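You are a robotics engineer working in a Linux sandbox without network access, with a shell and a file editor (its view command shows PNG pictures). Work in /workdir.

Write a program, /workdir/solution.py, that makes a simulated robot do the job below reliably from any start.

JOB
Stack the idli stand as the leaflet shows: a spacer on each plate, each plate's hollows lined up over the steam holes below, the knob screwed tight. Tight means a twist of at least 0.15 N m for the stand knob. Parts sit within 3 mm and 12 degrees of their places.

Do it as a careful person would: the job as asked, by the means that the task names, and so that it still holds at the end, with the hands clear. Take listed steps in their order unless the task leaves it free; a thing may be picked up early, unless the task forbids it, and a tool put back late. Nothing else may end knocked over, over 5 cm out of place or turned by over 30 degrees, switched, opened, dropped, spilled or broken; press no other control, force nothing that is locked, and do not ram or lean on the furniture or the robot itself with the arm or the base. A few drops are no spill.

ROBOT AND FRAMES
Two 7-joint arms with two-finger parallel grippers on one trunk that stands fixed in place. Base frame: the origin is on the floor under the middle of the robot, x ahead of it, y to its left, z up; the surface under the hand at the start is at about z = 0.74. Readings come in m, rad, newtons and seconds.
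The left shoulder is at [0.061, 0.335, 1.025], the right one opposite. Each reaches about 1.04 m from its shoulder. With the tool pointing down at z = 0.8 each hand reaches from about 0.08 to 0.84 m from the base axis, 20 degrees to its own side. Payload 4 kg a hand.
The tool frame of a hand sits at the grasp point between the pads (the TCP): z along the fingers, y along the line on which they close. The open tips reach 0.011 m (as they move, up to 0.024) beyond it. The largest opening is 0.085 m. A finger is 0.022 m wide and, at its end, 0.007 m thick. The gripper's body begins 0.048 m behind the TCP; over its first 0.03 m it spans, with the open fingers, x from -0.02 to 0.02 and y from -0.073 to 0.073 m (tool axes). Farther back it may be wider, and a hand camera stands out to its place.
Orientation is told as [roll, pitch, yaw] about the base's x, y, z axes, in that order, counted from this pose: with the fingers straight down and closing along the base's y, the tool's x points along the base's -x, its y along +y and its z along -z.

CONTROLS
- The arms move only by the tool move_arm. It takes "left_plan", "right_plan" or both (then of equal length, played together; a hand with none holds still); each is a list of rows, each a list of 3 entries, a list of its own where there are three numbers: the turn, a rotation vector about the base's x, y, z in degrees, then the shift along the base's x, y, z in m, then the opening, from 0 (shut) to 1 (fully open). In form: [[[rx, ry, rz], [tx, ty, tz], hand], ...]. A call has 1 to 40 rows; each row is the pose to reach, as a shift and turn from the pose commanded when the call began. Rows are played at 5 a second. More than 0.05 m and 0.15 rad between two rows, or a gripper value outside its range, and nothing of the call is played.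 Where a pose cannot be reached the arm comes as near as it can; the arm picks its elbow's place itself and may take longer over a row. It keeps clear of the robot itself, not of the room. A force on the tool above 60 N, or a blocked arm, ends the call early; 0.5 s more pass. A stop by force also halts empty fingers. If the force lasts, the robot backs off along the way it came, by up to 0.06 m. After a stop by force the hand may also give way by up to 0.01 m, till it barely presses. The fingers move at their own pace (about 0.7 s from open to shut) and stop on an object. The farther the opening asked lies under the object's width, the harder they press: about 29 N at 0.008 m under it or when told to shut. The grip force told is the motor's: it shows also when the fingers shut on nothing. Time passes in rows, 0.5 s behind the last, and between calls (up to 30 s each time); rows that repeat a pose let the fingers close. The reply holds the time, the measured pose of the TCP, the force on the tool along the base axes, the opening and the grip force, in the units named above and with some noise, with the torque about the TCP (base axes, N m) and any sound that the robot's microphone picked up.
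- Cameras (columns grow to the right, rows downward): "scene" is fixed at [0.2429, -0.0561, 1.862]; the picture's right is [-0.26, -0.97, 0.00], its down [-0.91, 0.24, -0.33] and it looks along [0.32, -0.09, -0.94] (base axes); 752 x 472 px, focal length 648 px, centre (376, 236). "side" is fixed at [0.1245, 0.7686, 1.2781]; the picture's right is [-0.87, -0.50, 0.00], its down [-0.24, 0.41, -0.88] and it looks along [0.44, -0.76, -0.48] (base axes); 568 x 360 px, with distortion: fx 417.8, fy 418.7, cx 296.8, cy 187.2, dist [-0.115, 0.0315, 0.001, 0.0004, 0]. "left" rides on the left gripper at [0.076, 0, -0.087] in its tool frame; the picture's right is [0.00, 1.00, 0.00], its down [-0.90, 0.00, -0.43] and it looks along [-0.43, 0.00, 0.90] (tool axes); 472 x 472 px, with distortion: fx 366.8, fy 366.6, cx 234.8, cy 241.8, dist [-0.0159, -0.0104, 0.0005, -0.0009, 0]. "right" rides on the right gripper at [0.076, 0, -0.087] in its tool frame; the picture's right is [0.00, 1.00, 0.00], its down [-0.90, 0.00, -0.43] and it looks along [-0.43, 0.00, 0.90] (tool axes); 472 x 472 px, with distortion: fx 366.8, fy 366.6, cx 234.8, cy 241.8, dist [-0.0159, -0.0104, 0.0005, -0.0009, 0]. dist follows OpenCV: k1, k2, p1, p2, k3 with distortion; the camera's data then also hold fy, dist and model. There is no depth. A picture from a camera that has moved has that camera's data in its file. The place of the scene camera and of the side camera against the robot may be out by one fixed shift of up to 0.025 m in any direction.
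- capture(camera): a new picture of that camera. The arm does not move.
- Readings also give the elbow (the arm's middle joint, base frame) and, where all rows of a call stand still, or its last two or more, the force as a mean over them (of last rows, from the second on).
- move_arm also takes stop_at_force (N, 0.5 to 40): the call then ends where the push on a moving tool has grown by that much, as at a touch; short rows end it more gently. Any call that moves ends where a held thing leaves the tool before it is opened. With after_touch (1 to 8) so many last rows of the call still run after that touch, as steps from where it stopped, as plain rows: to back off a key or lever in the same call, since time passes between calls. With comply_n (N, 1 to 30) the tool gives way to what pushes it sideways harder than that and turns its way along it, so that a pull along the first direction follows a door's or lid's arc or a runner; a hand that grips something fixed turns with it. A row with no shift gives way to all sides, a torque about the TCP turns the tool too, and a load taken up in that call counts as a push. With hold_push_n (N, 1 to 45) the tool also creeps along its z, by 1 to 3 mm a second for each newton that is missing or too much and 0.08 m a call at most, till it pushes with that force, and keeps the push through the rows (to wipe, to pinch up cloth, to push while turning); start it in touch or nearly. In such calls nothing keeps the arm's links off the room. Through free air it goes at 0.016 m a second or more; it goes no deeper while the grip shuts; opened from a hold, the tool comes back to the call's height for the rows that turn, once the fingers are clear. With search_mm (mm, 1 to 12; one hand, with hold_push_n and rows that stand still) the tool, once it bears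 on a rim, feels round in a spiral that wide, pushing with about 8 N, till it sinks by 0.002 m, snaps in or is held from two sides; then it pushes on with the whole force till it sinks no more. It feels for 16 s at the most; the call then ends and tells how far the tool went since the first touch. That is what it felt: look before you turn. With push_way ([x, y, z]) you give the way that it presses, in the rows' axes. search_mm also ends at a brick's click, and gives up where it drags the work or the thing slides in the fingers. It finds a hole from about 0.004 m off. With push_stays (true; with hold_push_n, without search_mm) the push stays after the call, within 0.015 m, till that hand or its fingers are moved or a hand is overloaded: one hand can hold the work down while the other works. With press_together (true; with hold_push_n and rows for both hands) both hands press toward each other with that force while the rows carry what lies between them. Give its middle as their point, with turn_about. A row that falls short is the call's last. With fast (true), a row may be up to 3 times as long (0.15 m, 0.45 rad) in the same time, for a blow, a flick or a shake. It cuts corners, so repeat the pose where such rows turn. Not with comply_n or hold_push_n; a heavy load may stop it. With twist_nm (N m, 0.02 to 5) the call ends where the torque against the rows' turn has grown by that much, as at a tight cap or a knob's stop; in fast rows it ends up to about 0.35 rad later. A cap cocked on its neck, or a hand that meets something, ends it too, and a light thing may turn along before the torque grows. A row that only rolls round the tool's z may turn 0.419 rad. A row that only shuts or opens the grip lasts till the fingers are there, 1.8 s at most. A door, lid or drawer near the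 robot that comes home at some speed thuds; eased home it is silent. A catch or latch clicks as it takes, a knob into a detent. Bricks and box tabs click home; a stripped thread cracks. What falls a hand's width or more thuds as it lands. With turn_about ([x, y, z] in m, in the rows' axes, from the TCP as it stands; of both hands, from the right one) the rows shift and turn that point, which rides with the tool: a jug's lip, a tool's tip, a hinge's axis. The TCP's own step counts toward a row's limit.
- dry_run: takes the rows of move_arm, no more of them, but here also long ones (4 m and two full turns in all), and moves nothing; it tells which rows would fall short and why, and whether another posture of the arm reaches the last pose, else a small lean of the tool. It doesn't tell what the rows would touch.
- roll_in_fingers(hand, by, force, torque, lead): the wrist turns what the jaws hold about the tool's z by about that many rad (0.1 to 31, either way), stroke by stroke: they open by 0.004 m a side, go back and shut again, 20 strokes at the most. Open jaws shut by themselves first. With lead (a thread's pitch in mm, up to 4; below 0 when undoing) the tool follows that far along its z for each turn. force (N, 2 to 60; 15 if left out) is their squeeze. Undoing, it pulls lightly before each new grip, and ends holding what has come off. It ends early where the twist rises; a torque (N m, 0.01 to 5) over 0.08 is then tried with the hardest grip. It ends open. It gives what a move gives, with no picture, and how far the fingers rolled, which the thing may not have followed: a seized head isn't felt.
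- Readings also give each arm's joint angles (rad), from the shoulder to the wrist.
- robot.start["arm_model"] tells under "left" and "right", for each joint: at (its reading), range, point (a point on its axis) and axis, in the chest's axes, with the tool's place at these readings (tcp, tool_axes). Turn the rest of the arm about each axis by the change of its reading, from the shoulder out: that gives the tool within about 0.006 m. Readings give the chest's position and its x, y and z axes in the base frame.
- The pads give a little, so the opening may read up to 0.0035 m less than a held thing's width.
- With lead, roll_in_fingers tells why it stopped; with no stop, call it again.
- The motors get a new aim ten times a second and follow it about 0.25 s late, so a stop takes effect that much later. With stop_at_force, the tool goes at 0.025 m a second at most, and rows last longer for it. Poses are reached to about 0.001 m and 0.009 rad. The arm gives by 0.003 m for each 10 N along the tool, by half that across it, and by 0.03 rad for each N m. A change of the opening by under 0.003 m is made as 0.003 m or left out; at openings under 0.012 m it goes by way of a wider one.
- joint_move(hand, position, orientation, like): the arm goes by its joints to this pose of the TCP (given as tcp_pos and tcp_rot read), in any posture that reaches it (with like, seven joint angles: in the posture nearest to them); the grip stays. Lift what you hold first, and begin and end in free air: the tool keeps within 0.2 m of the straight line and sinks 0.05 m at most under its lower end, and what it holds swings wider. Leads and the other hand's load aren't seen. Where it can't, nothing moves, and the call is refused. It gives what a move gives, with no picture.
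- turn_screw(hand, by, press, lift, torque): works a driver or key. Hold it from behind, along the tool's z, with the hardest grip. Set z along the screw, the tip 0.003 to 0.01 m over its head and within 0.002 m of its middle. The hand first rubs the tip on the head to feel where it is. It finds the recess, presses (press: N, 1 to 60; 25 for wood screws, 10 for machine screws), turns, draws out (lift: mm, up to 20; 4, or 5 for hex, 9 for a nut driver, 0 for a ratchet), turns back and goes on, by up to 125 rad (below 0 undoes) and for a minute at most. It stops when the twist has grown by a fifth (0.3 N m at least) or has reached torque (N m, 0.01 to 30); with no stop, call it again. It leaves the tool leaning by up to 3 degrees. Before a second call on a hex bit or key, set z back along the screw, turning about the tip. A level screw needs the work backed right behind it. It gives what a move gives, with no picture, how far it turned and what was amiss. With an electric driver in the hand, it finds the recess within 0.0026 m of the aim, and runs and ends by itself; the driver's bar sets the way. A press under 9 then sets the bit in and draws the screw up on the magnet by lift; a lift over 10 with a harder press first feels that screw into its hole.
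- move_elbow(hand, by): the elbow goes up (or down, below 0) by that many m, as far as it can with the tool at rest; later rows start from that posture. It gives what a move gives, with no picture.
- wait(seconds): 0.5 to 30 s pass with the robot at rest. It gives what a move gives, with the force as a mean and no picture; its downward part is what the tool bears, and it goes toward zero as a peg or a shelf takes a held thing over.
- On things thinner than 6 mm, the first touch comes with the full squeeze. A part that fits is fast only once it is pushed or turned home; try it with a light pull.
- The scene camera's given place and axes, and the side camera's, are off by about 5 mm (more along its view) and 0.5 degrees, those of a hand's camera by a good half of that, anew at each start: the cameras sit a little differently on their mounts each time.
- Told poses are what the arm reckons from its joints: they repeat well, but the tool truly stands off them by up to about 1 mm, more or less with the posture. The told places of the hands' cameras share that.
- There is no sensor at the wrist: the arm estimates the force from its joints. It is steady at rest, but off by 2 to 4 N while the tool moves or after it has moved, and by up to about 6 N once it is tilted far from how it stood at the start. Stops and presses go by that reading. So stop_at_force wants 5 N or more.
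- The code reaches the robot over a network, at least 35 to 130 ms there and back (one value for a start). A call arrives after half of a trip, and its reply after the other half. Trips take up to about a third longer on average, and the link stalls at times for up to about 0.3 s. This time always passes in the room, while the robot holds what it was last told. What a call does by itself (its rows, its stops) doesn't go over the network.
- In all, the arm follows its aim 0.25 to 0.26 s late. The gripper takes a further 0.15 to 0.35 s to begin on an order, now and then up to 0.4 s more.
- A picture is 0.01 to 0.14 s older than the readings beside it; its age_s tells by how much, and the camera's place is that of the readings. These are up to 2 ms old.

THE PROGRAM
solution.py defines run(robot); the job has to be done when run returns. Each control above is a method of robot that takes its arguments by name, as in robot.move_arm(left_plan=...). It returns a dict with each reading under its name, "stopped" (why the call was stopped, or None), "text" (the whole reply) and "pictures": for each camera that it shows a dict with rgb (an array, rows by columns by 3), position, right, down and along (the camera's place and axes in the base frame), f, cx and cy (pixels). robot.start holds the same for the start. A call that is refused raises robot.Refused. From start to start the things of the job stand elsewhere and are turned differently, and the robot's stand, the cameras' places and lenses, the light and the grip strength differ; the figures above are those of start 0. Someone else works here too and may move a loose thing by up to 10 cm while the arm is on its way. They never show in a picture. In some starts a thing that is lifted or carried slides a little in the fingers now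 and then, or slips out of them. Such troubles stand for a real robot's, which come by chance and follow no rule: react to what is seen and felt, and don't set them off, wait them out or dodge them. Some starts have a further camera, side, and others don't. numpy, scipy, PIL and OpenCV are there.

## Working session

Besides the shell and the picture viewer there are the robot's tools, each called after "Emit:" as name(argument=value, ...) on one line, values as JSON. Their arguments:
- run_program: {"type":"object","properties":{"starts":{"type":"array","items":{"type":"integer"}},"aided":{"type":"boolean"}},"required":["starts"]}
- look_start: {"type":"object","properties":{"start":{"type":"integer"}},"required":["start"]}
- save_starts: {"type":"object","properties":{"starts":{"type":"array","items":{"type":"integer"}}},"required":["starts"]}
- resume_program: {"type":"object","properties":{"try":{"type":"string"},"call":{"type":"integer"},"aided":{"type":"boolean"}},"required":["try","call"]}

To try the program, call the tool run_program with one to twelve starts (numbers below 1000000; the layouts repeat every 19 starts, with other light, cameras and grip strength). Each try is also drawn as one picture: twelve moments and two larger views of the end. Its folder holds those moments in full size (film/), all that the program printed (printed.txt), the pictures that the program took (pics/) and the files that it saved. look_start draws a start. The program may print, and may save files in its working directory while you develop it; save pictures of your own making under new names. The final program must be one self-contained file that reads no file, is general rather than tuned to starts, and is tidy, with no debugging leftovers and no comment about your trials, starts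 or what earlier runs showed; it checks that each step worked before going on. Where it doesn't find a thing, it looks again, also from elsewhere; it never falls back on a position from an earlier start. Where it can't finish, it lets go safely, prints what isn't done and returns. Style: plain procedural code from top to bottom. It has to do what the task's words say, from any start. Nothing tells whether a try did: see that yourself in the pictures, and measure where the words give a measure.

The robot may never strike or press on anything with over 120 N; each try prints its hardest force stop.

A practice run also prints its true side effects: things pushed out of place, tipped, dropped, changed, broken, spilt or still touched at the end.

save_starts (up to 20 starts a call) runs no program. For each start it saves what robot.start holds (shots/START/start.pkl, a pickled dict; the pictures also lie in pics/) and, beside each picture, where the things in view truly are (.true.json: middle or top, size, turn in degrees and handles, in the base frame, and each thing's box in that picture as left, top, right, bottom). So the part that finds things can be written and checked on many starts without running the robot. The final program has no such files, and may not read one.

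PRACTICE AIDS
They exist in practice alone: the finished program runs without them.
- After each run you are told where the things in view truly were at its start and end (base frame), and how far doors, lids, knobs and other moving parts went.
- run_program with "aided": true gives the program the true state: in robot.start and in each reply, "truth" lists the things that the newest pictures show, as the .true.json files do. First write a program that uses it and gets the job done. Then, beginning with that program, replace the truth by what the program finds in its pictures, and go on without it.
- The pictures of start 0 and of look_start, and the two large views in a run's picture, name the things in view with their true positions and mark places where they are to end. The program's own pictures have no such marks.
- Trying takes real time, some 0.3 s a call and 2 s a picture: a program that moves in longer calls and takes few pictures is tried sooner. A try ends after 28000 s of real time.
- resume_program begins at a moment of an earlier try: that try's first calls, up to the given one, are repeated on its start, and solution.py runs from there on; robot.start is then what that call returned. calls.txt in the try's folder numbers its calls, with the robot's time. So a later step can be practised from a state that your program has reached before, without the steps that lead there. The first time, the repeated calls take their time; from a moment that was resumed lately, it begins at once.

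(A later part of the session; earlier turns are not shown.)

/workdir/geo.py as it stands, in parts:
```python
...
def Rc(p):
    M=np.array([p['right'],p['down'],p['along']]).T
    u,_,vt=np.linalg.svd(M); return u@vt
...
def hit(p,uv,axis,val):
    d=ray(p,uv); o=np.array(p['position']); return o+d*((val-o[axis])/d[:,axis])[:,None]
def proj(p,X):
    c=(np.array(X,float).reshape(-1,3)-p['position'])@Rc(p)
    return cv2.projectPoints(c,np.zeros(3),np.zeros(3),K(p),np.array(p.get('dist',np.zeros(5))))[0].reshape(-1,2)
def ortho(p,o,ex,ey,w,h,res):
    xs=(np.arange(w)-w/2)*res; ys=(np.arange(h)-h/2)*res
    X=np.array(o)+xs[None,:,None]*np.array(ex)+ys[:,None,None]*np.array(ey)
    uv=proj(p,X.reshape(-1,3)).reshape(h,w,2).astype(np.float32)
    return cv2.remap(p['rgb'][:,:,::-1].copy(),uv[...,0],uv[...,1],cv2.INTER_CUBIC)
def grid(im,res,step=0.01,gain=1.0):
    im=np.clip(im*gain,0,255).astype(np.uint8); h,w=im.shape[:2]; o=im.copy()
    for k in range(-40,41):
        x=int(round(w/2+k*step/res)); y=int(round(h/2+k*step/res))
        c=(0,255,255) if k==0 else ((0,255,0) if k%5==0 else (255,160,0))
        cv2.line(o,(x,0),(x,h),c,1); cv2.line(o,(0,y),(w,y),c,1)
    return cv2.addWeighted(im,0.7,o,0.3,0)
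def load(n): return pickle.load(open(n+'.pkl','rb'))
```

```bash
cd /workdir; cut -c1-260 runs/004_start3/printed.txt | grep -v '^     \['; python3 -c "
import cv2,numpy as np
d='runs/004_start3/'
ims=[cv2.imread(d+f'{k}.png')[::-1,::-1] for k in ['p1_pre','p1_at','p1_shut','p1_lift','p1_over','p1_in','p1_seat','p1_back','s1_pre','s1_at','s1_shut','s1_over']]
cv2.imwrite('v/parts.png',np.vstack([np.hstack(ims[:4]),np.hstack(ims[4:8]),np.hstack(ims[8:])]))
"
```

```text
down stop None pos [0.5297, 0.1516, 0.7835] rot [-0.009, -0.644, -0.513] F [-0.8, -0.5, 0.4] T [-0.17, 0.06, 0.21] w 0.034 g 0.2
down2 stop None pos [0.5293, 0.1499, 0.7836] rot [0.007, -0.641, -0.531] F [-0.6, -1.1, 0.5] T [-0.12, 0.29, 0.08] w 0.034 g 0.0
shut stop None pos [0.5293, 0.15, 0.7837] rot [0.007, -0.641, -0.531] F [-0.6, -0.8, 0.4] T [-0.16, 0.22, 0.05] w 0.0178 g 32.6
lift stop None pos [0.5299, 0.1522, 0.8127] rot [0.002, -0.647, -0.529] F [-1.6, -0.6, -2.6] T [-0.06, -0.2, 0.04] w 0.0178 g 33.0
   truth [([0.495, -0.038, 0.824], 91.0, 0, [0.74, 0.908]), ([0.535, 0.149, 0.783], 88.0, 1, [0.768, 0.798]), ([0.357, -0.119, 0.748], -52.0, 0, [0.74, 0.756]), ([0.55, -0.25, 0.754], 65.0, 0, [0.74, 0.768]), ([0.297, -0.279, 0.748], -135.0, 0, [0.74, 0.756]),
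up stop None pos [0.5295, 0.1512, 0.9658] rot [-0.009, -0.647, -0.513] F [-1.7, -0.3, -2.0] T [-0.17, -0.26, -0.01] w 0.0178 g 33.3
over stop None pos [0.4886, -0.0358, 0.9655] rot [-0.003, -0.644, -0.52] F [-0.7, -1.3, -2.0] T [-0.04, 0.04, 0.24] w 0.0178 g 32.6
over stop None pos [0.4896, -0.0345, 0.9454] rot [0.007, -0.648, -0.527] F [-0.2, -1.2, -1.6] T [-0.06, 0.03, 0.38] w 0.0178 g 33.2
over stop None pos [0.4901, -0.0342, 0.9451] rot [-0.003, -0.642, -0.529] F [0.0, -2.1, -1.6] T [0.17, -0.02, 0.21] w 0.0178 g 32.3
   truth [([0.495, -0.038, 0.824], 91.0, 0, [0.74, 0.908]), ([0.495, -0.037, 0.915], 88.0, 0, [0.9, 0.93]), ([0.357, -0.119, 0.748], -52.0, 0, [0.74, 0.756]), ([0.55, -0.25, 0.754], 65.0, 0, [0.74, 0.768]), ([0.297, -0.279, 0.748], -135.0, 0, [0.74, 0.756]), (
in stop None pos [0.489, -0.035, 0.9156] rot [0.007, -0.646, -0.527] F [0.3, -0.2, -1.2] T [-0.14, 0.08, 0.14] w 0.0178 g 32.7
seat stop stopped in row 26 (left hand): the force on the tool changed by as much as was asked; the commanded pose now lies on the row's line, as far along as the tool got pos [0.4902, -0.0354, 0.7996] rot [-0.009, -0.649, -0.517] F [-0.6, -1.2, -0.6] T [-0.05
top at [ 0.49569788 -0.03869285  0.78423322]
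   truth [([0.495, -0.039, 0.824], 91.0, 0, [0.74, 0.908]), ([0.495, -0.039, 0.77], 88.0, 0, [0.755, 0.785]), ([0.357, -0.119, 0.748], -52.0, 0, [0.74, 0.756]), ([0.55, -0.25, 0.754], 65.0, 0, [0.74, 0.768]), ([0.297, -0.279, 0.748], -135.0, 0, [0.74, 0.756]),
open stop None pos [0.4902, -0.0354, 0.7997] rot [-0.009, -0.649, -0.517] F [-0.6, -1.1, -0.3] T [-0.05, -0.02, 0.11] w 0.0381 g 0.0
back stop None pos [0.4582, -0.0167, 0.8479] rot [0.005, -0.647, -0.525] F [-0.5, -1.7, -1.0] T [0.08, -0.12, 0.13] w 0.0381 g 0.1
   truth [([0.495, -0.039, 0.824], 91.0, 0, [0.74, 0.908]), ([0.495, -0.039, 0.77], 88.0, 0, [0.756, 0.784]), ([0.357, -0.119, 0.748], -52.0, 0, [0.74, 0.756]), ([0.55, -0.25, 0.754], 65.0, 0, [0.74, 0.768]), ([0.297, -0.279, 0.748], -135.0, 0, [0.74, 0.756]),
back stop None pos [0.4587, -0.0163, 0.9801] rot [-0.003, -0.646, -0.52] F [-0.5, -0.3, -0.9] T [-0.21, -0.05, 0.15] w 0.0381 g 0.0
down stop None pos [0.372, -0.1794, 0.8432] rot [0.012, -0.637, 1.046] F [1.7, -0.2, 1.5] T [0.04, 0.06, 0.28] w 0.034 g 0.2
down2 stop None pos [0.3738, -0.1783, 0.8317] rot [0.021, -0.634, 1.047] F [1.0, -1.4, 1.3] T [-0.01, -0.02, 0.17] w 0.034 g 0.1
shut stop None pos [0.3736, -0.1792, 0.8318] rot [0.021, -0.634, 1.047] F [1.3, -0.7, 1.8] T [-0.02, 0.06, 0.19] w 0.0 g 26.2
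lift stop None pos [0.3737, -0.1793, 0.8282] rot [0.021, -0.634, 1.047] F [-0.6, -0.9, 2.8] T [-0.04, -0.02, 0.02] w 0.0 g 26.5
   truth [([0.495, -0.039, 0.824], 91.0, 0, [0.74, 0.908]), ([0.495, -0.039, 0.77], 88.0, 0, [0.756, 0.784]), ([0.357, -0.119, 0.748], -52.0, 0, [0.74, 0.756]), ([0.55, -0.25, 0.754], 65.0, 0, [0.74, 0.768]), ([0.297, -0.279, 0.748], -135.0, 0, [0.74, 0.756]),
up stop None pos [0.3657, -0.178, 0.9633] rot [0.005, -0.639, 1.042] F [0.8, -0.9, 3.5] T [-0.07, 0.15, 0.03] w 0.0 g 26.3
over stop None pos [0.4925, -0.0436, 0.9629] rot [0.0, -0.651, 1.049] F [2.4, 0.5, 0.0] T [-0.02, 0.07, 0.07] w 0.0 g 26.2
over stop None pos [0.4911, -0.0442, 0.9435] rot [0.0, -0.651, 1.047] F [1.9, -0.3, 1.2] T [0.03, 0.19, 0.22] w 0.0 g 26.3
over stop None pos [0.492, -0.0434, 0.9438] rot [-0.005, -0.639, 1.051] F [2.0, -1.6, 1.3] T [0.12, 0.12, 0.12] w 0.0 g 26.8
   truth [([0.495, -0.039, 0.824], 91.0, 0, [0.74, 0.908]), ([0.495, -0.039, 0.77], 88.0, 0, [0.756, 0.784]), ([0.357, -0.119, 0.748], -52.0, 0, [0.74, 0.756]), ([0.55, -0.25, 0.754], 65.0, 0, [0.74, 0.768]), ([0.297, -0.279, 0.748], -135.0, 0, [0.74, 0.756]),
in stop stopped in row 6 (right hand): the force on the tool changed by as much as was asked; the commanded pose now lies on the row's line, as far along as the tool got pos [0.4921, -0.0428, 0.9335] rot [-0.005, -0.639, 1.051] F [-1.1, -3.3, 3.3] T [0.24, -0.
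seat stop stopped in row 2 (right hand): the force on the tool changed by as much as was asked; the commanded pose now lies on the row's line, as far along as the tool got pos [0.4921, -0.0427, 0.9335] rot [-0.005, -0.639, 1.051] F [-0.2, -0.4, 1.4] T [-0.01, 
top at [ 0.49527572 -0.03729702  0.9200695 ]
   truth [([0.495, -0.039, 0.824], 91.0, 0, [0.74, 0.908]), ([0.495, -0.039, 0.77], 88.0, 0, [0.756, 0.784]), ([0.357, -0.119, 0.748], -52.0, 0, [0.74, 0.756]), ([0.55, -0.25, 0.754], 65.0, 0, [0.74, 0.768]), ([0.297, -0.279, 0.748], -135.0, 0, [0.74, 0.756]),
open stop None pos [0.4922, -0.0427, 0.9335] rot [-0.005, -0.639, 1.051] F [-0.5, -0.6, 1.7] T [0.03, -0.03, -0.01] w 0.0381 g 0.1
back stop None pos [0.474, -0.0739, 0.9815] rot [0.004, -0.642, 1.045] F [0.2, 0.8, 1.9] T [-0.24, 0.03, -0.08] w 0.0381 g 0.1
   truth [([0.495, -0.039, 0.824], 91.0, 0, [0.74, 0.908]), ([0.495, -0.039, 0.77], 88.0, 0, [0.756, 0.784]), ([0.357, -0.119, 0.748], -52.0, 0, [0.74, 0.756]), ([0.55, -0.25, 0.754], 65.0, 0, [0.74, 0.768]), ([0.297, -0.279, 0.748], -135.0, 0, [0.74, 0.756]),
back stop None pos [0.4736, -0.0739, 0.9804] rot [0.0, -0.651, 1.047] F [1.0, 0.5, 1.0] T [0.0, 0.07, 0.04] w 0.0381 g 0.0
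```

View /workdir/v/parts.png

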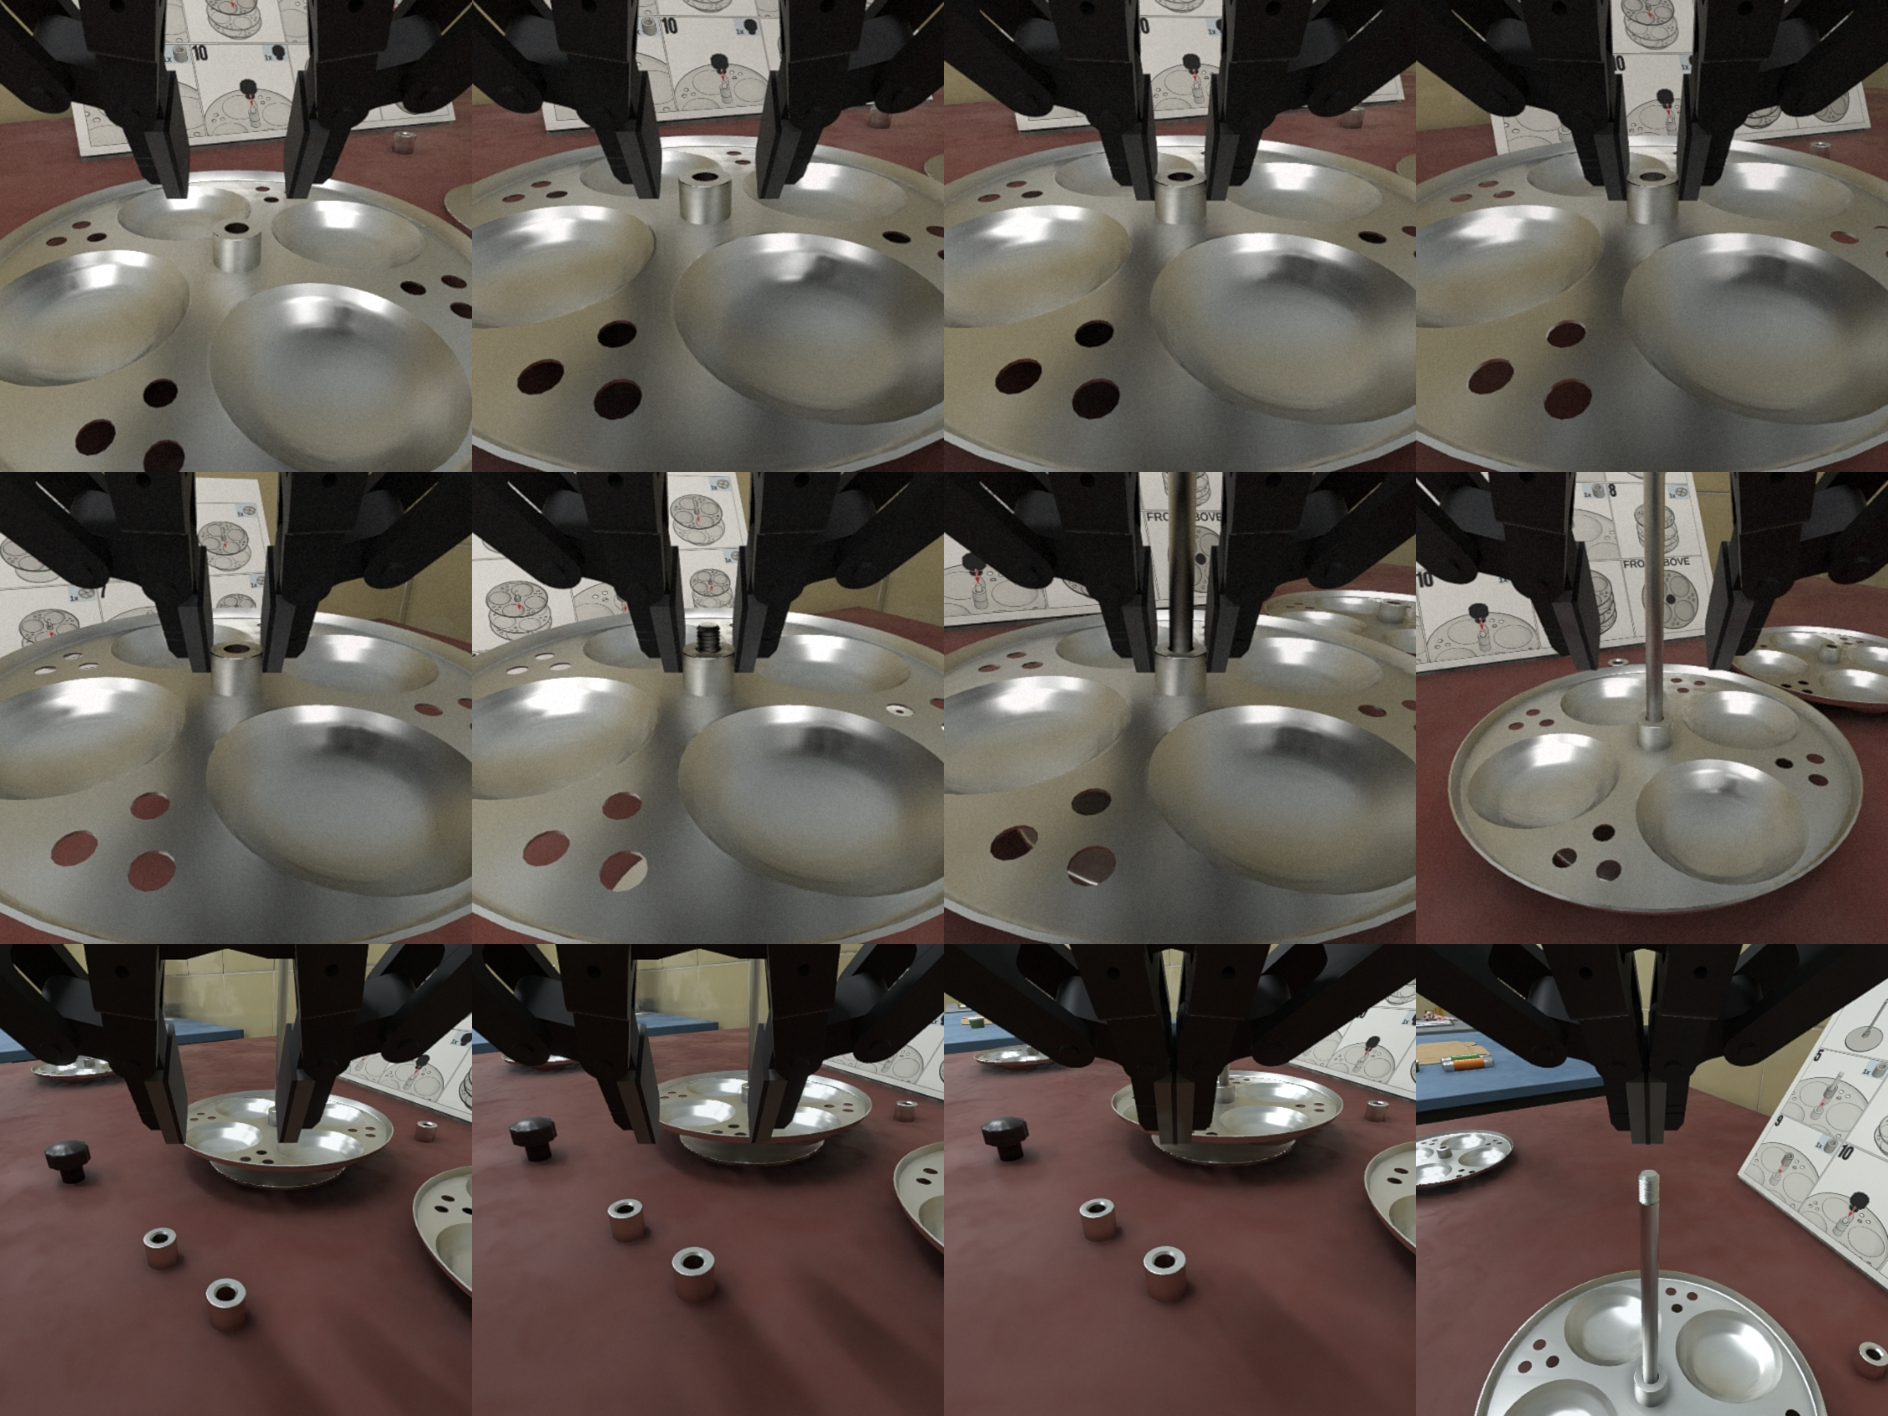

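```bash
cd /workdir; cat > lib1.py <<'EOF'
import numpy as np, cv2, pickle
from scipy.spatial.transform import Rotation as Rot
np.set_printoptions(precision=4, suppress=True, linewidth=200)
R0 = np.diag([-1.0, 1.0, -1.0])
def rpy(r): return Rot.from_euler('xyz', r).as_matrix() @ R0
def down(yaw=0, pitch=0, roll=0): return rpy(np.radians([roll, pitch, yaw]))
S = {}; C = {}
def upd(r):
    for k, v in r.items():
        if k != 'pictures': S[k] = v
    return r
def pose(h): return np.array(S[h+'_tcp_pos']), rpy(S[h+'_tcp_rot'])
def err(h):
    p, R = pose(h)
    return (p - C[h][0])*1000, Rot.from_matrix(R @ C[h][1].T).as_rotvec()*1000
def go(robot, h, p, R, g, step=0.04, astep=0.12, hold=1, **kw):
    if h not in C: C[h] = pose(h)
    p0, Ra = C[h]
    d = np.array(p) - p0
    rv = Rot.from_matrix(R @ Ra.T).as_rotvec()
    n = int(max(1, np.ceil(np.linalg.norm(d)/step), np.ceil(np.linalg.norm(rv)/astep)))
    rows = [[list(np.degrees(rv)*k/n), list(d*k/n), g] for k in range(1, n+1)]
    rows += [rows[-1]]*hold
    r = upd(robot.move_arm(**{h+'_plan': rows}, **kw))
    C[h] = (np.array(p, float), R)
    e = err(h)
    if r['stopped'] or np.linalg.norm(e[0]) > 4 or np.linalg.norm(e[1]) > 30:
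        print('RESET', e, r['stopped'], [l for l in r['text'].split('\n') if not l.startswith(('left_','right_','chest','clock','left joints','right joints'))]); C[h] = pose(h)
    return r
CAM = np.array([0.076, 0, -0.087]); AL = np.array([-0.43, 0, 0.903])
def lookat(robot, h, target, dist, R, g=1.0):
    c = np.array(target) - R @ AL * dist
    return go(robot, h, c - R @ CAM, R, g)
def snap(robot, cam, name):
    r = upd(robot.capture(camera=cam))
    p = r['pictures'][cam]
    pickle.dump((p, dict(S)), open(name+'.pkl', 'wb'))
    cv2.imwrite(name+'.png', p['rgb'][:, :, ::-1])
    return p
EOF
cat lib1.py > solution.py; cat >> solution.py <<'EOF'
def run(robot):
    upd(robot.start)
    go(robot, 'right', [0.40, -0.40, 1.08], down(), 1.0)
    h='left'; R = down(-30, -37); p0=np.array([0.49,-0.035,1.02])
    go(robot, h, p0, R, 0.4); print('first', *err(h), S[h+'_joint angles'])
    for k in range(3):
        go(robot, h, p0, R, 0.4); print('same', *err(h), S[h+'_joint angles'])
    upd(robot.wait(seconds=3)); print('wait', *err(h), S[h+'_joint angles'])
    p=p0.copy()
    for d in ([0,0,-10],[0,0,-10],[0,0,-10],[0,0,-3],[0,0,10],[0,0,10],[0,0,10],[0.5,0,0],[0.5,0,0],[0.5,0,0],[0.5,0,0],[-0.5,0,0],[-0.5,0,0],[-0.5,0,0],[-0.5,0,0],
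              [0,0.5,0],[0,0.5,0],[0,0.5,0],[0,0.5,0],[0,-0.5,0],[0,-0.5,0],[0,-0.5,0],[0,-0.5,0],[20,0,0],[-20,0,0],[0,20,0],[0,-20,0],[0,0,-10],[0.5,0,-5],[0,0.5,-5],[-0.5,0,-5],[0,-0.5,-5]):
        p=p+np.array(d)/1000
        go(robot, h, p, R, 0.4, step=0.01); print(d, *err(h), S[h+'_joint angles'])
    k=0
    for h,T,sg in (('left',[0.535,0.148,0.755],1),('right',[0.55,-0.25,0.755],-1)):
        go(robot, h, [0.45,0.25*sg,1.03], down(), 1.0)
        for yaw,pitch,dist in ((0,25,0.35),(0,25,0.25),(-45,25,0.25),(-90,25,0.25),(-90,0,0.25),(-45,0,0.25),(-45,-20,0.25),(0,-20,0.25),(0,0,0.25),(0,0,0.35),(30,0,0.25),(30,25,0.25),(0,25,0.2)):
            lookat(robot, h, T, dist, down(yaw*sg,pitch)); print(k, h, yaw, pitch, *err(h), S[h+'_joint angles'])
            snap(robot, h, f'cal{k}'); k+=1
        go(robot, h, [0.40,0.4*sg,1.05], down(), 1.0)
EOF
```

```text
(no output)
```

Emit:
run_program(starts=[3], aided=true)

```text
start 3: the program ran to its end; ended at 97 s after 94 calls; force stops 0; side effects: none; picture: runs/005_start3/film.png
truly, at the start (base frame, m): idli stand base middle [0.495, -0.038, 0.824], turned 91.0 degrees; idli plate middle [0.535, 0.148, 0.754], turned 88.0 degrees; plate spacer middle [0.357, -0.119, 0.748], turned -52.0 degrees; idli plate middle [0.55, -0.25, 0.754], turned 65.0 degrees; plate spacer middle [0.297, -0.279, 0.748], turned -135.0 degrees; idli plate middle [0.418, 0.41, 0.754], turned 59.0 degrees; plate spacer middle [0.369, -0.173, 0.748], turned 0.0 degrees; idli plate middle [0.471, -0.463, 0.754], turned 116.0 degrees; plate spacer middle [0.639, -0.085, 0.748], turned 13.0 degrees; stand knob middle [0.328, 0.014, 0.755], turned -134.0 degrees; idli stand leaflet middle [0.815, -0.051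, 0.873], turned -98.0 degrees
truly, at the end (base frame, m): idli stand base middle [0.495, -0.038, 0.824], turned 91.0 degrees; idli plate middle [0.535, 0.148, 0.754], turned 88.0 degrees; plate spacer middle [0.357, -0.119, 0.748], turned -52.0 degrees; idli plate middle [0.55, -0.25, 0.754], turned 65.0 degrees; plate spacer middle [0.297, -0.279, 0.748], turned -135.0 degrees; idli plate middle [0.418, 0.41, 0.754], turned 59.0 degrees; plate spacer middle [0.369, -0.173, 0.748], turned 0.0 degrees; idli plate middle [0.471, -0.463, 0.754], turned 116.0 degrees; plate spacer middle [0.639, -0.085, 0.748], turned 13.0 degrees; stand knob middle [0.328, 0.014, 0.755], turned -134.0 degrees
left 0 0 [-0.4  -0.1   0.05] [-3.      5.      0.0075] [-0.295, 1.162, -1.581, 1.595, 1.157, 1.567, 1.84]
9 left 0 0 [-0.2  -0.5   0.25] [-4.002  1.996  2.004] [-0.318, 1.018, -1.716, 1.581, 1.009, 1.686, 1.801]
10 left 30 0 [-0.3202 -0.75   -0.75  ] [ 0.      0.     -1.5988] [-0.25, 1.105, -1.485, 1.562, 1.103, 1.499, 1.346]
11 left 30 25 [-0.0583 -0.5448 -0.3627] [-6.3307 -1.7089 -2.6351] [-0.262, 1.311, -1.517, 1.016, 0.892, 1.77, 1.799]
12 left 0 25 [-0.594  -0.8    -0.3566] [-6.3358  5.6677  2.9763] [-0.059, 1.351, -1.342, 0.834, 0.942, 1.869, 2.347]
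13 right 0 25 [-0.3808  0.4     0.1251] [-1.8133 -0.3296 -2.1551] [-0.051, 1.014, -0.7, 0.604, 0.429, 2.049, 2.773]
14 right 0 25 [ 0.0104 -0.6    -0.2627] [-1.8133 -0.3296 -2.1551] [-0.101, 1.08, -0.691, 0.822, 0.442, 1.796, 2.742]
15 right -45 25 [-1.4766 -0.2766 -0.7627] [ 0.9405 -0.9437 -3.3982] [-0.087, 1.274, -1.412, 0.958, 1.204, 2.049, 3.06]
RESET (array([19.9   , -8.9896, -0.4627]), array([   1.2625,   -0.5255, -788.7962])) None ['right hand out of reach, approached as far as the arm can: row 1 (row 1: joint 6, 7 at its end (1 is at the shoulder); short by 0.002 m and 0.122 rad)']
16 right -90 25 [0. 0. 0.] [0. 0. 0.] [-0.087, 1.272, -1.412, 0.956, 1.203, 2.049, 3.06]
RESET (array([17.6 , 49.7 , -0.25]), array([-386.8741,  154.1489, -733.9184])) None ['right hand out of reach, approached as far as the arm can: row 1 (row 1: joint 6, 7 at its end (1 is at the shoulder); short by 0.004 m and 0.052 rad)']
17 right -90 0 [0. 0. 0.] [0. 0. 0.] [-0.119, 1.288, -1.485, 1.021, 1.25, 2.051, 3.058]
18 right -45 0 [-0.7261  0.0739  0.25  ] [ 2.123  -2.1196  1.6018] [-0.567, 1.23, -1.681, 1.632, 1.225, 1.651, 2.831]
19 right -45 -20 [-0.7135 -0.0135  0.0913] [ 2.7386 -1.4112 -0.0548] [-0.923, 1.363, -1.831, 2.032, 1.395, 1.377, 2.766]
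20 right 0 -20 [-0.4444 -0.1     0.4913] [ 0.0073 -2.9341  5.    ] [-0.63, 1.114, -1.669, 2.175, 1.497, 1.386, 1.552]
21 right 0 0 [-0.4   0.3  -0.35] [ 3.012  -2.988   8.0045] [-0.532, 1.187, -1.634, 1.653, 1.185, 1.593, 2.012]
22 right 0 0 [-0.9   0.2  -0.05] [-1.993 -2.007  6.998] [-0.574, 1.033, -1.772, 1.642, 1.018, 1.707, 1.988]
23 right 30 0 [-0.3202  0.45   -0.25  ] [-2.6015  1.494   4.5988] [-0.487, 1.11, -1.522, 1.62, 1.112, 1.51, 1.518]
24 right 30 25 [-0.6583 -0.5552 -0.4627] [ 2.19   -1.6456  0.3314] [-0.412, 1.316, -1.517, 0.981, 0.925, 1.852, 1.969]
25 right 0 25 [-0.394   0.1    -0.4566] [ 0.0083 -3.3323  5.    ] [-0.23, 1.34, -1.337, 0.88, 0.988, 1.895, 2.491]
```

```bash
cd /workdir; cat runs/005_start3/printed.txt
```

```text
first [0.7 0.  0.9] [-1.1145 -1.9294 -0.4012] [0.532, 0.293, -0.326, 1.831, 0.618, 0.476, 2.374]
same [0.5 0.1 0.4] [-0.1139 -0.1977  1.5988] [0.532, 0.295, -0.326, 1.831, 0.618, 0.476, 2.374]
same [0.5 0.1 0.4] [-0.1139 -0.1977  1.5988] [0.532, 0.295, -0.326, 1.831, 0.618, 0.476, 2.374]
same [0.5 0.1 0.4] [-0.1139 -0.1977  1.5988] [0.532, 0.295, -0.326, 1.831, 0.618, 0.476, 2.374]
wait [0.5 0.1 0.4] [-0.1139 -0.1977  1.5988] [0.532, 0.295, -0.326, 1.831, 0.618, 0.476, 2.374]
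[0, 0, -10] [-0.2  0.  -0.1] [-0.1139 -0.1977  1.5988] [0.552, 0.305, -0.305, 1.852, 0.649, 0.449, 2.335]
[0, 0, -10] [ 0.1 -0.3 -0.4] [-0.1139 -0.1977  1.5988] [0.571, 0.319, -0.283, 1.869, 0.682, 0.419, 2.299]
[0, 0, -10] [0.3 0.3 0.6] [-0.1139 -0.1977  1.5988] [0.59, 0.33, -0.257, 1.888, 0.716, 0.391, 2.262]
[0, 0, -3] [-0.1  0.4  0. ] [-0.1139 -0.1977  1.5988] [0.597, 0.333, -0.248, 1.894, 0.726, 0.382, 2.25]
[0, 0, 10] [-0.5  0.3  0.1] [-0.1139 -0.1977  1.5988] [0.574, 0.321, -0.278, 1.878, 0.696, 0.41, 2.285]
[0, 0, 10] [0.3 0.  0.6] [-0.1139 -0.1977  1.5988] [0.55, 0.311, -0.307, 1.855, 0.661, 0.442, 2.323]
[0, 0, 10] [0.  0.  0.5] [-0.1139 -0.1977  1.5988] [0.531, 0.298, -0.33, 1.838, 0.634, 0.468, 2.354]
[0.5, 0, 0] [-0.5  0.1  0.1] [-0.1139 -0.1977  1.5988] [0.531, 0.298, -0.33, 1.838, 0.635, 0.468, 2.354]
[0.5, 0, 0] [ 0.  -0.2 -0.1] [-0.1139 -0.1977  1.5988] [0.529, 0.302, -0.33, 1.834, 0.634, 0.469, 2.358]
[0.5, 0, 0] [-0.5 -0.2  0. ] [-0.1139 -0.1977  1.5988] [0.529, 0.3, -0.33, 1.834, 0.634, 0.469, 2.358]
[0.5, 0, 0] [ 0.2  0.3 -0.2] [-0.1139 -0.1977  1.5988] [0.525, 0.302, -0.332, 1.834, 0.632, 0.468, 2.361]
[-0.5, 0, 0] [ 0.6  0.3 -0.2] [-0.1139 -0.1977  1.5988] [0.525, 0.302, -0.332, 1.834, 0.632, 0.468, 2.361]
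[-0.5, 0, 0] [ 0.3 -0.2  0. ] [-0.1139 -0.1977  1.5988] [0.529, 0.3, -0.33, 1.834, 0.634, 0.469, 2.358]
[-0.5, 0, 0] [ 0.8 -0.3  0. ] [-0.1139 -0.1977  1.5988] [0.529, 0.3, -0.33, 1.834, 0.634, 0.469, 2.358]
[-0.5, 0, 0] [-0.2  0.2  0. ] [-0.1139 -0.1977  1.5988] [0.531, 0.298, -0.33, 1.838, 0.635, 0.469, 2.354]
[0, 0.5, 0] [-0.2 -0.3 -0.1] [-0.1139 -0.1977  1.5988] [0.531, 0.298, -0.33, 1.838, 0.635, 0.469, 2.354]
[0, 0.5, 0] [0.1 0.6 0. ] [-0.1139 -0.1977  1.5988] [0.525, 0.297, -0.332, 1.841, 0.634, 0.466, 2.358]
[0, 0.5, 0] [0.2 0.  0.1] [-0.1139 -0.1977  1.5988] [0.527, 0.297, -0.332, 1.841, 0.634, 0.466, 2.358]
[0, 0.5, 0] [ 0.2 -0.5  0.1] [-0.1139 -0.1977  1.5988] [0.527, 0.297, -0.332, 1.841, 0.634, 0.466, 2.358]
[0, -0.5, 0] [0.2 0.  0.1] [-0.1139 -0.1977  1.5988] [0.527, 0.297, -0.332, 1.841, 0.634, 0.466, 2.358]
[0, -0.5, 0] [0.2 0.5 0.1] [-0.1139 -0.1977  1.5988] [0.527, 0.297, -0.332, 1.841, 0.634, 0.466, 2.358]
[0, -0.5, 0] [0.7 0.1 0. ] [-0.1139 -0.1977  1.5988] [0.527, 0.298, -0.332, 1.838, 0.634, 0.468, 2.358]
[0, -0.5, 0] [-0.4  0.2 -0.2] [-0.1139 -0.1977  1.5988] [0.531, 0.298, -0.33, 1.84, 0.635, 0.469, 2.353]
[20, 0, 0] [0.3 0.2 0.4] [-0.1139 -0.1977  1.5988] [0.487, 0.332, -0.347, 1.792, 0.614, 0.475, 2.409]
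[-20, 0, 0] [0.4 0.3 0.1] [-0.1139 -0.1977  1.5988] [0.525, 0.3, -0.335, 1.838, 0.639, 0.469, 2.351]
[0, 20, 0] [0.2 0.1 0.9] [-0.1139 -0.1977  1.5988] [0.464, 0.271, -0.358, 1.878, 0.607, 0.443, 2.407]
[0, -20, 0] [0.6 0.2 0.4] [-0.1139 -0.1977  1.5988] [0.52, 0.3, -0.342, 1.836, 0.641, 0.471, 2.351]
[0, 0, -10] [-0.2  0.1  0.2] [-0.1139 -0.1977  1.5988] [0.539, 0.311, -0.321, 1.857, 0.674, 0.443, 2.313]
[0.5, 0, -5] [-0.2  0.4 -0.2] [-0.1139 -0.1977  1.5988] [0.548, 0.318, -0.309, 1.866, 0.691, 0.429, 2.295]
[0, 0.5, -5] [-0.2  0.1 -0.4] [-0.1139 -0.1977  1.5988] [0.559, 0.325, -0.295, 1.876, 0.709, 0.414, 2.276]
[-0.5, 0, -5] [ 0.4 -0.1  0.5] [-0.1139 -0.1977  1.5988] [0.567, 0.33, -0.284, 1.883, 0.723, 0.401, 2.26]
[0, -0.5, -5] [0.3 0.1 0.1] [-0.1139 -0.1977  1.5988] [0.581, 0.335, -0.269, 1.892, 0.744, 0.386, 2.236]
0 left 0 25 [-0.0808 -0.1    -0.5749] [ 4.5281  1.6722 -0.1169] [0.206, 0.988, -0.295, 0.557, 0.082, 2.026, 2.738]
1 left 0 25 [-0.1896  0.1    -0.6627] [3.6222 1.6713 0.3065] [0.178, 1.033, -0.302, 0.789, 0.101, 1.754, 2.747]
2 left -45 25 [ 0.4234  0.7766 -0.3627] [-1.6505 -1.6479 -1.6018] [0.162, 1.203, -1.119, 0.796, 0.963, 1.965, 3.061]
RESET (array([17.    ,  7.1896, -0.0627]), array([ -3.2072,  -1.1143, 668.7957])) None ['left hand out of reach, approached as far as the arm can: row 2 (row 2: joint 6, 7 at its end (1 is at the shoulder); short by 0.002 m and 0.105 rad)']
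3 left -90 25 [0. 0. 0.] [0. 0. 0.] [0.141, 1.272, -1.367, 0.852, 1.182, 2.049, 3.063]
RESET (array([ 11.8 , -42.  ,  -0.45]), array([325.554 , 102.1431, 523.1146])) None ['left hand out of reach, approached as far as the arm can: row 2 (row 2: joint 6, 7 at its end (1 is at the shoulder); short by 0.004 m and 0.052 rad)']
4 left -90 0 [0. 0. 0.] [0. 0. 0.] [0.028, 1.323, -1.599, 1.068, 1.323, 2.049, 3.056]
5 left -45 0 [-0.7261 -0.3739  0.25  ] [ 1.4261  4.2387 -5.5978] [-0.337, 1.206, -1.637, 1.592, 1.203, 1.627, 2.655]
6 left -45 -20 [-0.6135 -0.0865  0.0913] [-4.6902  1.9502 -0.3165] [-0.674, 1.278, -1.766, 2.075, 1.435, 1.312, 2.466]
7 left 0 -20 [-0.4444 -0.1     0.6913] [-3.7587  0.0715 -4.368 ] [-0.307, 1.061, -1.576, 2.093, 1.468, 1.395, 1.342]
8 left 0 0 [-0.4  -0.1   0.05] [-3.      5.      0.0075] [-0.295, 1.162, -1.581, 1.595, 1.157, 1.567, 1.84]
9 left 0 0 [-0.2  -0.5   0.25] [-4.002  1.996  2.004] [-0.318, 1.018, -1.716, 1.581, 1.009, 1.686, 1.801]
10 left 30 0 [-0.3202 -0.75   -0.75  ] [ 0.      0.     -1.5988] [-0.25, 1.105, -1.485, 1.562, 1.103, 1.499, 1.346]
11 left 30 25 [-0.0583 -0.5448 -0.3627] [-6.3307 -1.7089 -2.6351] [-0.262, 1.311, -1.517, 1.016, 0.892, 1.77, 1.799]
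12 left 0 25 [-0.594  -0.8    -0.3566] [-6.3358  5.6677  2.9763] [-0.059, 1.351, -1.342, 0.834, 0.942, 1.869, 2.347]
13 right 0 25 [-0.3808  0.4     0.1251] [-1.8133 -0.3296 -2.1551] [-0.051, 1.014, -0.7, 0.604, 0.429, 2.049, 2.773]
14 right 0 25 [ 0.0104 -0.6    -0.2627] [-1.8133 -0.3296 -2.1551] [-0.101, 1.08, -0.691, 0.822, 0.442, 1.796, 2.742]
15 right -45 25 [-1.4766 -0.2766 -0.7627] [ 0.9405 -0.9437 -3.3982] [-0.087, 1.274, -1.412, 0.958, 1.204, 2.049, 3.06]
RESET (array([19.9   , -8.9896, -0.4627]), array([   1.2625,   -0.5255, -788.7962])) None ['right hand out of reach, approached as far as the arm can: row 1 (row 1: joint 6, 7 at its end (1 is at the shoulder); short by 0.002 m and 0.122 rad)']
16 right -90 25 [0. 0. 0.] [0. 0. 0.] [-0.087, 1.272, -1.412, 0.956, 1.203, 2.049, 3.06]
RESET (array([17.6 , 49.7 , -0.25]), array([-386.8741,  154.1489, -733.9184])) None ['right hand out of reach, approached as far as the arm can: row 1 (row 1: joint 6, 7 at its end (1 is at the shoulder); short by 0.004 m and 0.052 rad)']
17 right -90 0 [0. 0. 0.] [0. 0. 0.] [-0.119, 1.288, -1.485, 1.021, 1.25, 2.051, 3.058]
18 right -45 0 [-0.7261  0.0739  0.25  ] [ 2.123  -2.1196  1.6018] [-0.567, 1.23, -1.681, 1.632, 1.225, 1.651, 2.831]
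19 right -45 -20 [-0.7135 -0.0135  0.0913] [ 2.7386 -1.4112 -0.0548] [-0.923, 1.363, -1.831, 2.032, 1.395, 1.377, 2.766]
20 right 0 -20 [-0.4444 -0.1     0.4913] [ 0.0073 -2.9341  5.    ] [-0.63, 1.114, -1.669, 2.175, 1.497, 1.386, 1.552]
21 right 0 0 [-0.4   0.3  -0.35] [ 3.012  -2.988   8.0045] [-0.532, 1.187, -1.634, 1.653, 1.185, 1.593, 2.012]
22 right 0 0 [-0.9   0.2  -0.05] [-1.993 -2.007  6.998] [-0.574, 1.033, -1.772, 1.642, 1.018, 1.707, 1.988]
23 right 30 0 [-0.3202  0.45   -0.25  ] [-2.6015  1.494   4.5988] [-0.487, 1.11, -1.522, 1.62, 1.112, 1.51, 1.518]
24 right 30 25 [-0.6583 -0.5552 -0.4627] [ 2.19   -1.6456  0.3314] [-0.412, 1.316, -1.517, 0.981, 0.925, 1.852, 1.969]
25 right 0 25 [-0.394   0.1    -0.4566] [ 0.0083 -3.3323  5.    ] [-0.23, 1.34, -1.337, 0.88, 0.988, 1.895, 2.491]
```

```bash
cd /workdir; cat > t_holes.py <<'EOF'
from geo import *
from scipy import ndimage as ndi
from scipy.optimize import least_squares
def holes(p, z=0.756):
    g = cv2.GaussianBlur(p['rgb'][:,:,1].astype(np.float32),(0,0),0.6)
    bg = cv2.morphologyEx(g, cv2.MORPH_CLOSE, cv2.getStructuringElement(cv2.MORPH_ELLIPSE,(25,25)))
    m = ((g < 0.55*bg) & (bg>60)).astype(np.uint8)
    n,lab,st,cen = cv2.connectedComponentsWithStats(m)
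    out=[]
    for i in range(1,n):
        x,y,w,h,a = st[i]
        if a<10 or x<3 or y<3 or x+w>469 or y+h>469: continue
        ys,xs=np.nonzero(lab==i)
        X=hit(p,np.c_[xs,ys],2,z)[:,:2]
        ev=np.sqrt(np.linalg.eigvalsh(np.cov(X.T)))*4
        if ev[0]<0.005 or ev[1]>0.0105: continue
        # refine
        sl=np.s_[y-3:y+h+3,x-3:x+w+3]
        mm=(lab[sl]==i); d=ndi.distance_transform_edt(~mm)
        lo=np.percentile(g[sl][mm],20); hi=np.median(g[sl][(d>1.9)&(d<3.1)])
        wgt=np.clip((0.8-(g[sl]-lo)/(hi-lo))/0.6,0,1)*(d<2)
        cy,cx=ndi.center_of_mass(wgt)
        out.append([cx+x-3,cy+y-3,ev[0],ev[1]])
    return np.array(out)
if __name__=='__main__':
    data=[]
    for k in range(26):
        p,s=load(f'runs/005_start3/cal{k}')
        T=np.array([0.535,0.148]) if k<13 else np.array([0.55,-0.25])
        hs=holes(p); X=hit(p,hs[:,:2],2,0.756)[:,:2]-T
        r=np.hypot(*X.T); sel=(r>0.05)&(r<0.09)
        a=np.degrees(np.arctan2(X[:,1],X[:,0]))-(88 if k<13 else 65)
        data.append((p,hs[sel,:2],r[sel],a[sel],hs[r<0.015,:2]))
        if k in (1,14): print(np.round(np.c_[r[sel]*1000,a[sel]%90,hs[sel,2:]*1000],1))
    pickle.dump(data,open('cal.pkl','wb'))
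    def model(r1,r2,da):
        pts=[]
        for q in range(4):
            for r,a in ((r1,0),(r2,-da),(r2,da)):
                t=np.radians(45+90*q+a); pts.append([r*np.cos(t),r*np.sin(t),0])
        return np.array(pts)
    for name,ks,T,yaw in (('left',range(13),[0.535,0.148],88),('right',range(13,26),[0.55,-0.25],65)):
      for freef in (0,1):
        def res(x,per=False):
            M=model(*x[12:15]); Rp=Rot.from_euler('xyz',[x[10],x[11],np.radians(x[9])]).as_matrix()
            W=M@Rp.T+x[6:9]; out=[]; hub=[]
            for k in ks:
                p,uv,r,a,hb=data[k]; R=Rc(p); q=dict(p)
                q['position']=p['position']+R@x[:3]; R2=R@Rot.from_rotvec(x[3:6]).as_matrix()
                q['right'],q['down'],q['along']=R2.T
                if freef: q['f']=p['f']*(1+x[16]); q['fy']=p['fy']*(1+x[16])
                U=proj(q,W); j=np.argmin(np.linalg.norm(uv[:,None]-U[None],axis=2),1)
                e=uv-U[j]; 
                if len(hb)==1: e=np.r_[e,hb-proj(q,x[6:9]+Rp[:,2]*x[15])]
                out.append(e)
            if per: return out
            return np.r_[np.concatenate(out).ravel(),x[16]]
        x0=np.r_[np.zeros(6),T,0.756,yaw,0,0,0.061,0.0755,6.2,0.012,0]
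        s=least_squares(res,x0,loss='soft_l1',f_scale=0.5,x_scale='jac'); x=s.x
        print(name,'dcam',x[:3]*1000,'drot',np.degrees(x[3:6]),'plate',x[6:9],x[9],np.degrees(x[10:12]),'model',x[12:17])
        if not freef:
          for k,e in zip(ks,res(x,True)): print('  ',k,len(e),e.mean(0),e.std(0))
EOF
python3 -c "
import numpy as np; np.set_printoptions(precision=4,suppress=True,linewidth=200)
exec(open('t_holes.py').read())"
```

```text
[[78.6 37.6  7.5  7.7]
 [78.3 52.2  7.2  7.3]
 [78.3 49.4  7.5  7.8]
 [64.1 43.2  7.6  7.8]
 [77.8 40.5  7.3  7.6]
 [63.7 46.8  7.4  7.5]
 [59.9 42.7  7.6  7.7]
 [74.6 36.9  7.7  7.9]
 [59.6 46.6  7.6  7.7]
 [74.2 52.5  7.6  7.8]
 [74.1 49.2  7.7  7.8]
 [73.7 40.1  7.4  7.8]]
[[75.9 38.6  7.5  7.7]
 [75.5 50.5  7.1  7.8]
 [61.6 44.3  7.5  7.6]
 [75.9 52.3  7.1  7.5]
 [61.7 46.6  7.2  7.5]
 [75.7 40.5  7.4  7.5]
 [73.1 38.4  7.5  7.7]
 [58.9 44.3  7.4  7.6]
 [72.8 50.6  7.3  7.7]
 [59.1 46.7  7.3  7.7]
 [73.3 52.6  7.4  7.7]
 [72.9 40.4  7.3  7.6]]
left dcam [-0.7518  2.7314  0.6922] drot [-0.0673  0.1846 -0.2185] plate [0.535  0.1481 0.7544] 88.07466994240309 [ 0.0919 -0.0112] model [0.062  0.0764 6.0234 0.0135 0.    ]
   0 13 [-0.0227 -0.1345] [0.0896 0.087 ]
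   1 13 [-0.2107  0.2473] [0.1024 0.0754]
   2 13 [0.0614 0.2496] [0.0586 0.0613]
   3 13 [-0.4918 -0.0266] [0.0945 0.0657]
   4 13 [ 0.0781 -0.0563] [0.0373 0.0577]
   5 13 [0.1082 0.1398] [0.1009 0.0966]
   6 13 [ 0.0802 -0.1203] [0.0869 0.0586]
   7 13 [ 0.3267 -0.0046] [0.0619 0.0641]
   8 13 [-0.0167 -0.0922] [0.0959 0.0539]
   9 13 [ 0.058  -0.1147] [0.078  0.0669]
   10 13 [-0.0621  0.2763] [0.0791 0.0693]
   11 13 [-0.062  -0.0211] [0.0786 0.0643]
   12 15 [ 0.197  -3.8516] [11.11    9.3999]
left dcam [-0.7516  2.7315  0.6918] drot [-0.0673  0.1846 -0.2184] plate [0.535  0.1481 0.7544] 88.07460631716988 [ 0.092  -0.0112] model [0.062  0.0764 6.0234 0.0135 0.0001]
right dcam [-0.3518  0.4948 -1.0208] drot [-0.1638 -0.0867  0.2328] plate [ 0.5497 -0.2498  0.7543] 65.23423462570383 [ 0.0427 -0.0244] model [0.0609 0.0751 6.0524 0.013  0.    ]
   13 13 [ 0.2741 -0.373 ] [0.2701 0.2534]
   14 13 [-0.1769 -0.0981] [0.1143 0.0879]
   15 13 [ 0.3942 -0.7617] [0.0722 0.1107]
   16 13 [ 0.346  -0.6554] [0.0764 0.11  ]
   17 13 [ 0.0496 -0.6413] [0.0793 0.1056]
   18 13 [ 0.2462 -0.6829] [0.1076 0.1024]
   19 13 [-0.014 -0.46 ] [0.0753 0.1763]
   20 13 [-0.3825  0.4265] [0.1156 0.2395]
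   21 13 [-0.11    0.2236] [0.0813 0.1348]
   22 13 [ 0.2442 -0.599 ] [0.2806 0.2486]
   23 13 [0.0802 0.61  ] [0.0728 0.1369]
   24 13 [0.3446 0.3007] [0.0862 0.101 ]
   25 13 [0.0229 7.6963] [ 0.492  25.0802]
right dcam [-0.3372  0.531  -0.7486] drot [-0.1649 -0.083   0.2299] plate [ 0.5497 -0.2498  0.7545] 65.23382695119673 [ 0.0132 -0.1019] model [ 0.061   0.0752  6.0679  0.0178 -0.0029]
```

```bash
cd /workdir; sed -i 's/for name,ks,T,yaw in ((.left.,range(13)/for name,ks,T,yaw in (("left",range(12)/; s/range(13,26),\[0.55/range(13,25),[0.55/' t_holes.py; python3 -c "
import numpy as np; np.set_printoptions(precision=4,suppress=True,linewidth=200)
exec(open('t_holes.py').read())" | tail -30;  python3 -c "
from geo import *
p,s=load('runs/005_start3/cal1')
a=grid(ortho(p,[0.535,0.148,0.7544],[0,-1,0],[-1,0,0],800,800,0.00025),0.00025,0.01)
p,s=load('runs/005_start3/cal14')
b=grid(ortho(p,[0.55,-0.25,0.7544],[0,-1,0],[-1,0,0],800,800,0.00025),0.00025,0.01)
cv2.imwrite('v/c.png',np.hstack([a,b]))
"
```

```text
 [73.3 52.6  7.4  7.7]
 [72.9 40.4  7.3  7.6]]
left dcam [-0.6919  2.2606  0.1869] drot [-0.1605  0.1814 -0.27  ] plate [0.535  0.1481 0.7543] 88.11854458195566 [0.0238 0.039 ] model [0.0621 0.0766 6.0132 0.0135 0.    ]
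   0 13 [-0.0266 -0.0508] [0.0656 0.0679]
   1 13 [-0.204   0.1216] [0.1087 0.0719]
   2 13 [0.0517 0.1795] [0.0589 0.0616]
   3 13 [-0.4914 -0.0864] [0.0931 0.0744]
   4 13 [ 0.0654 -0.0918] [0.0447 0.0593]
   5 13 [0.1012 0.1341] [0.0956 0.0852]
   6 13 [ 0.0718 -0.085 ] [0.0946 0.0828]
   7 13 [ 0.3254 -0.0106] [0.0664 0.067 ]
   8 13 [-0.0113 -0.1466] [0.0905 0.0412]
   9 13 [0.0544 0.0203] [0.1039 0.0775]
   10 13 [-0.0272  0.1976] [0.0842 0.0867]
   11 13 [-0.0198 -0.1714] [0.0916 0.0676]
left dcam [-0.6909  2.2604  0.1874] drot [-0.1603  0.1812 -0.2694] plate [0.535  0.1481 0.7543] 88.11792108002787 [0.0248 0.0391] model [0.0621 0.0765 6.0132 0.0135 0.0008]
right dcam [-0.1639 -0.5976 -6.1387] drot [-0.4215 -0.2755  0.6666] plate [ 0.5497 -0.2505  0.7545] 64.79471599166442 [ 0.0119 -0.0829] model [0.0622 0.0766 6.01   0.0136 0.    ]
   13 13 [-0.0199  0.1122] [0.0388 0.0679]
   14 13 [-0.0943 -0.082 ] [0.0707 0.0377]
   15 13 [ 0.1941 -0.0116] [0.0447 0.0422]
   16 13 [0.1489 0.0889] [0.0461 0.0543]
   17 13 [-0.1366  0.1355] [0.0653 0.0464]
   18 13 [ 0.1036 -0.1346] [0.0465 0.0572]
   19 13 [-0.1303 -0.1401] [0.1361 0.1078]
   20 13 [-0.2453  0.1948] [0.0816 0.071 ]
   21 13 [-0.0268  0.096 ] [0.0604 0.0487]
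   22 13 [-0.0343 -0.1729] [0.0276 0.0677]
   23 13 [0.0041 0.0672] [0.0561 0.148 ]
   24 13 [ 0.2254 -0.1569] [0.0577 0.0408]
right dcam [-0.1635 -0.6022 -6.1224] drot [-0.4215 -0.2751  0.6672] plate [ 0.5497 -0.2505  0.7545] 64.79412973983696 [ 0.013  -0.0833] model [0.0621 0.0765 6.01   0.0136 0.0015]
```

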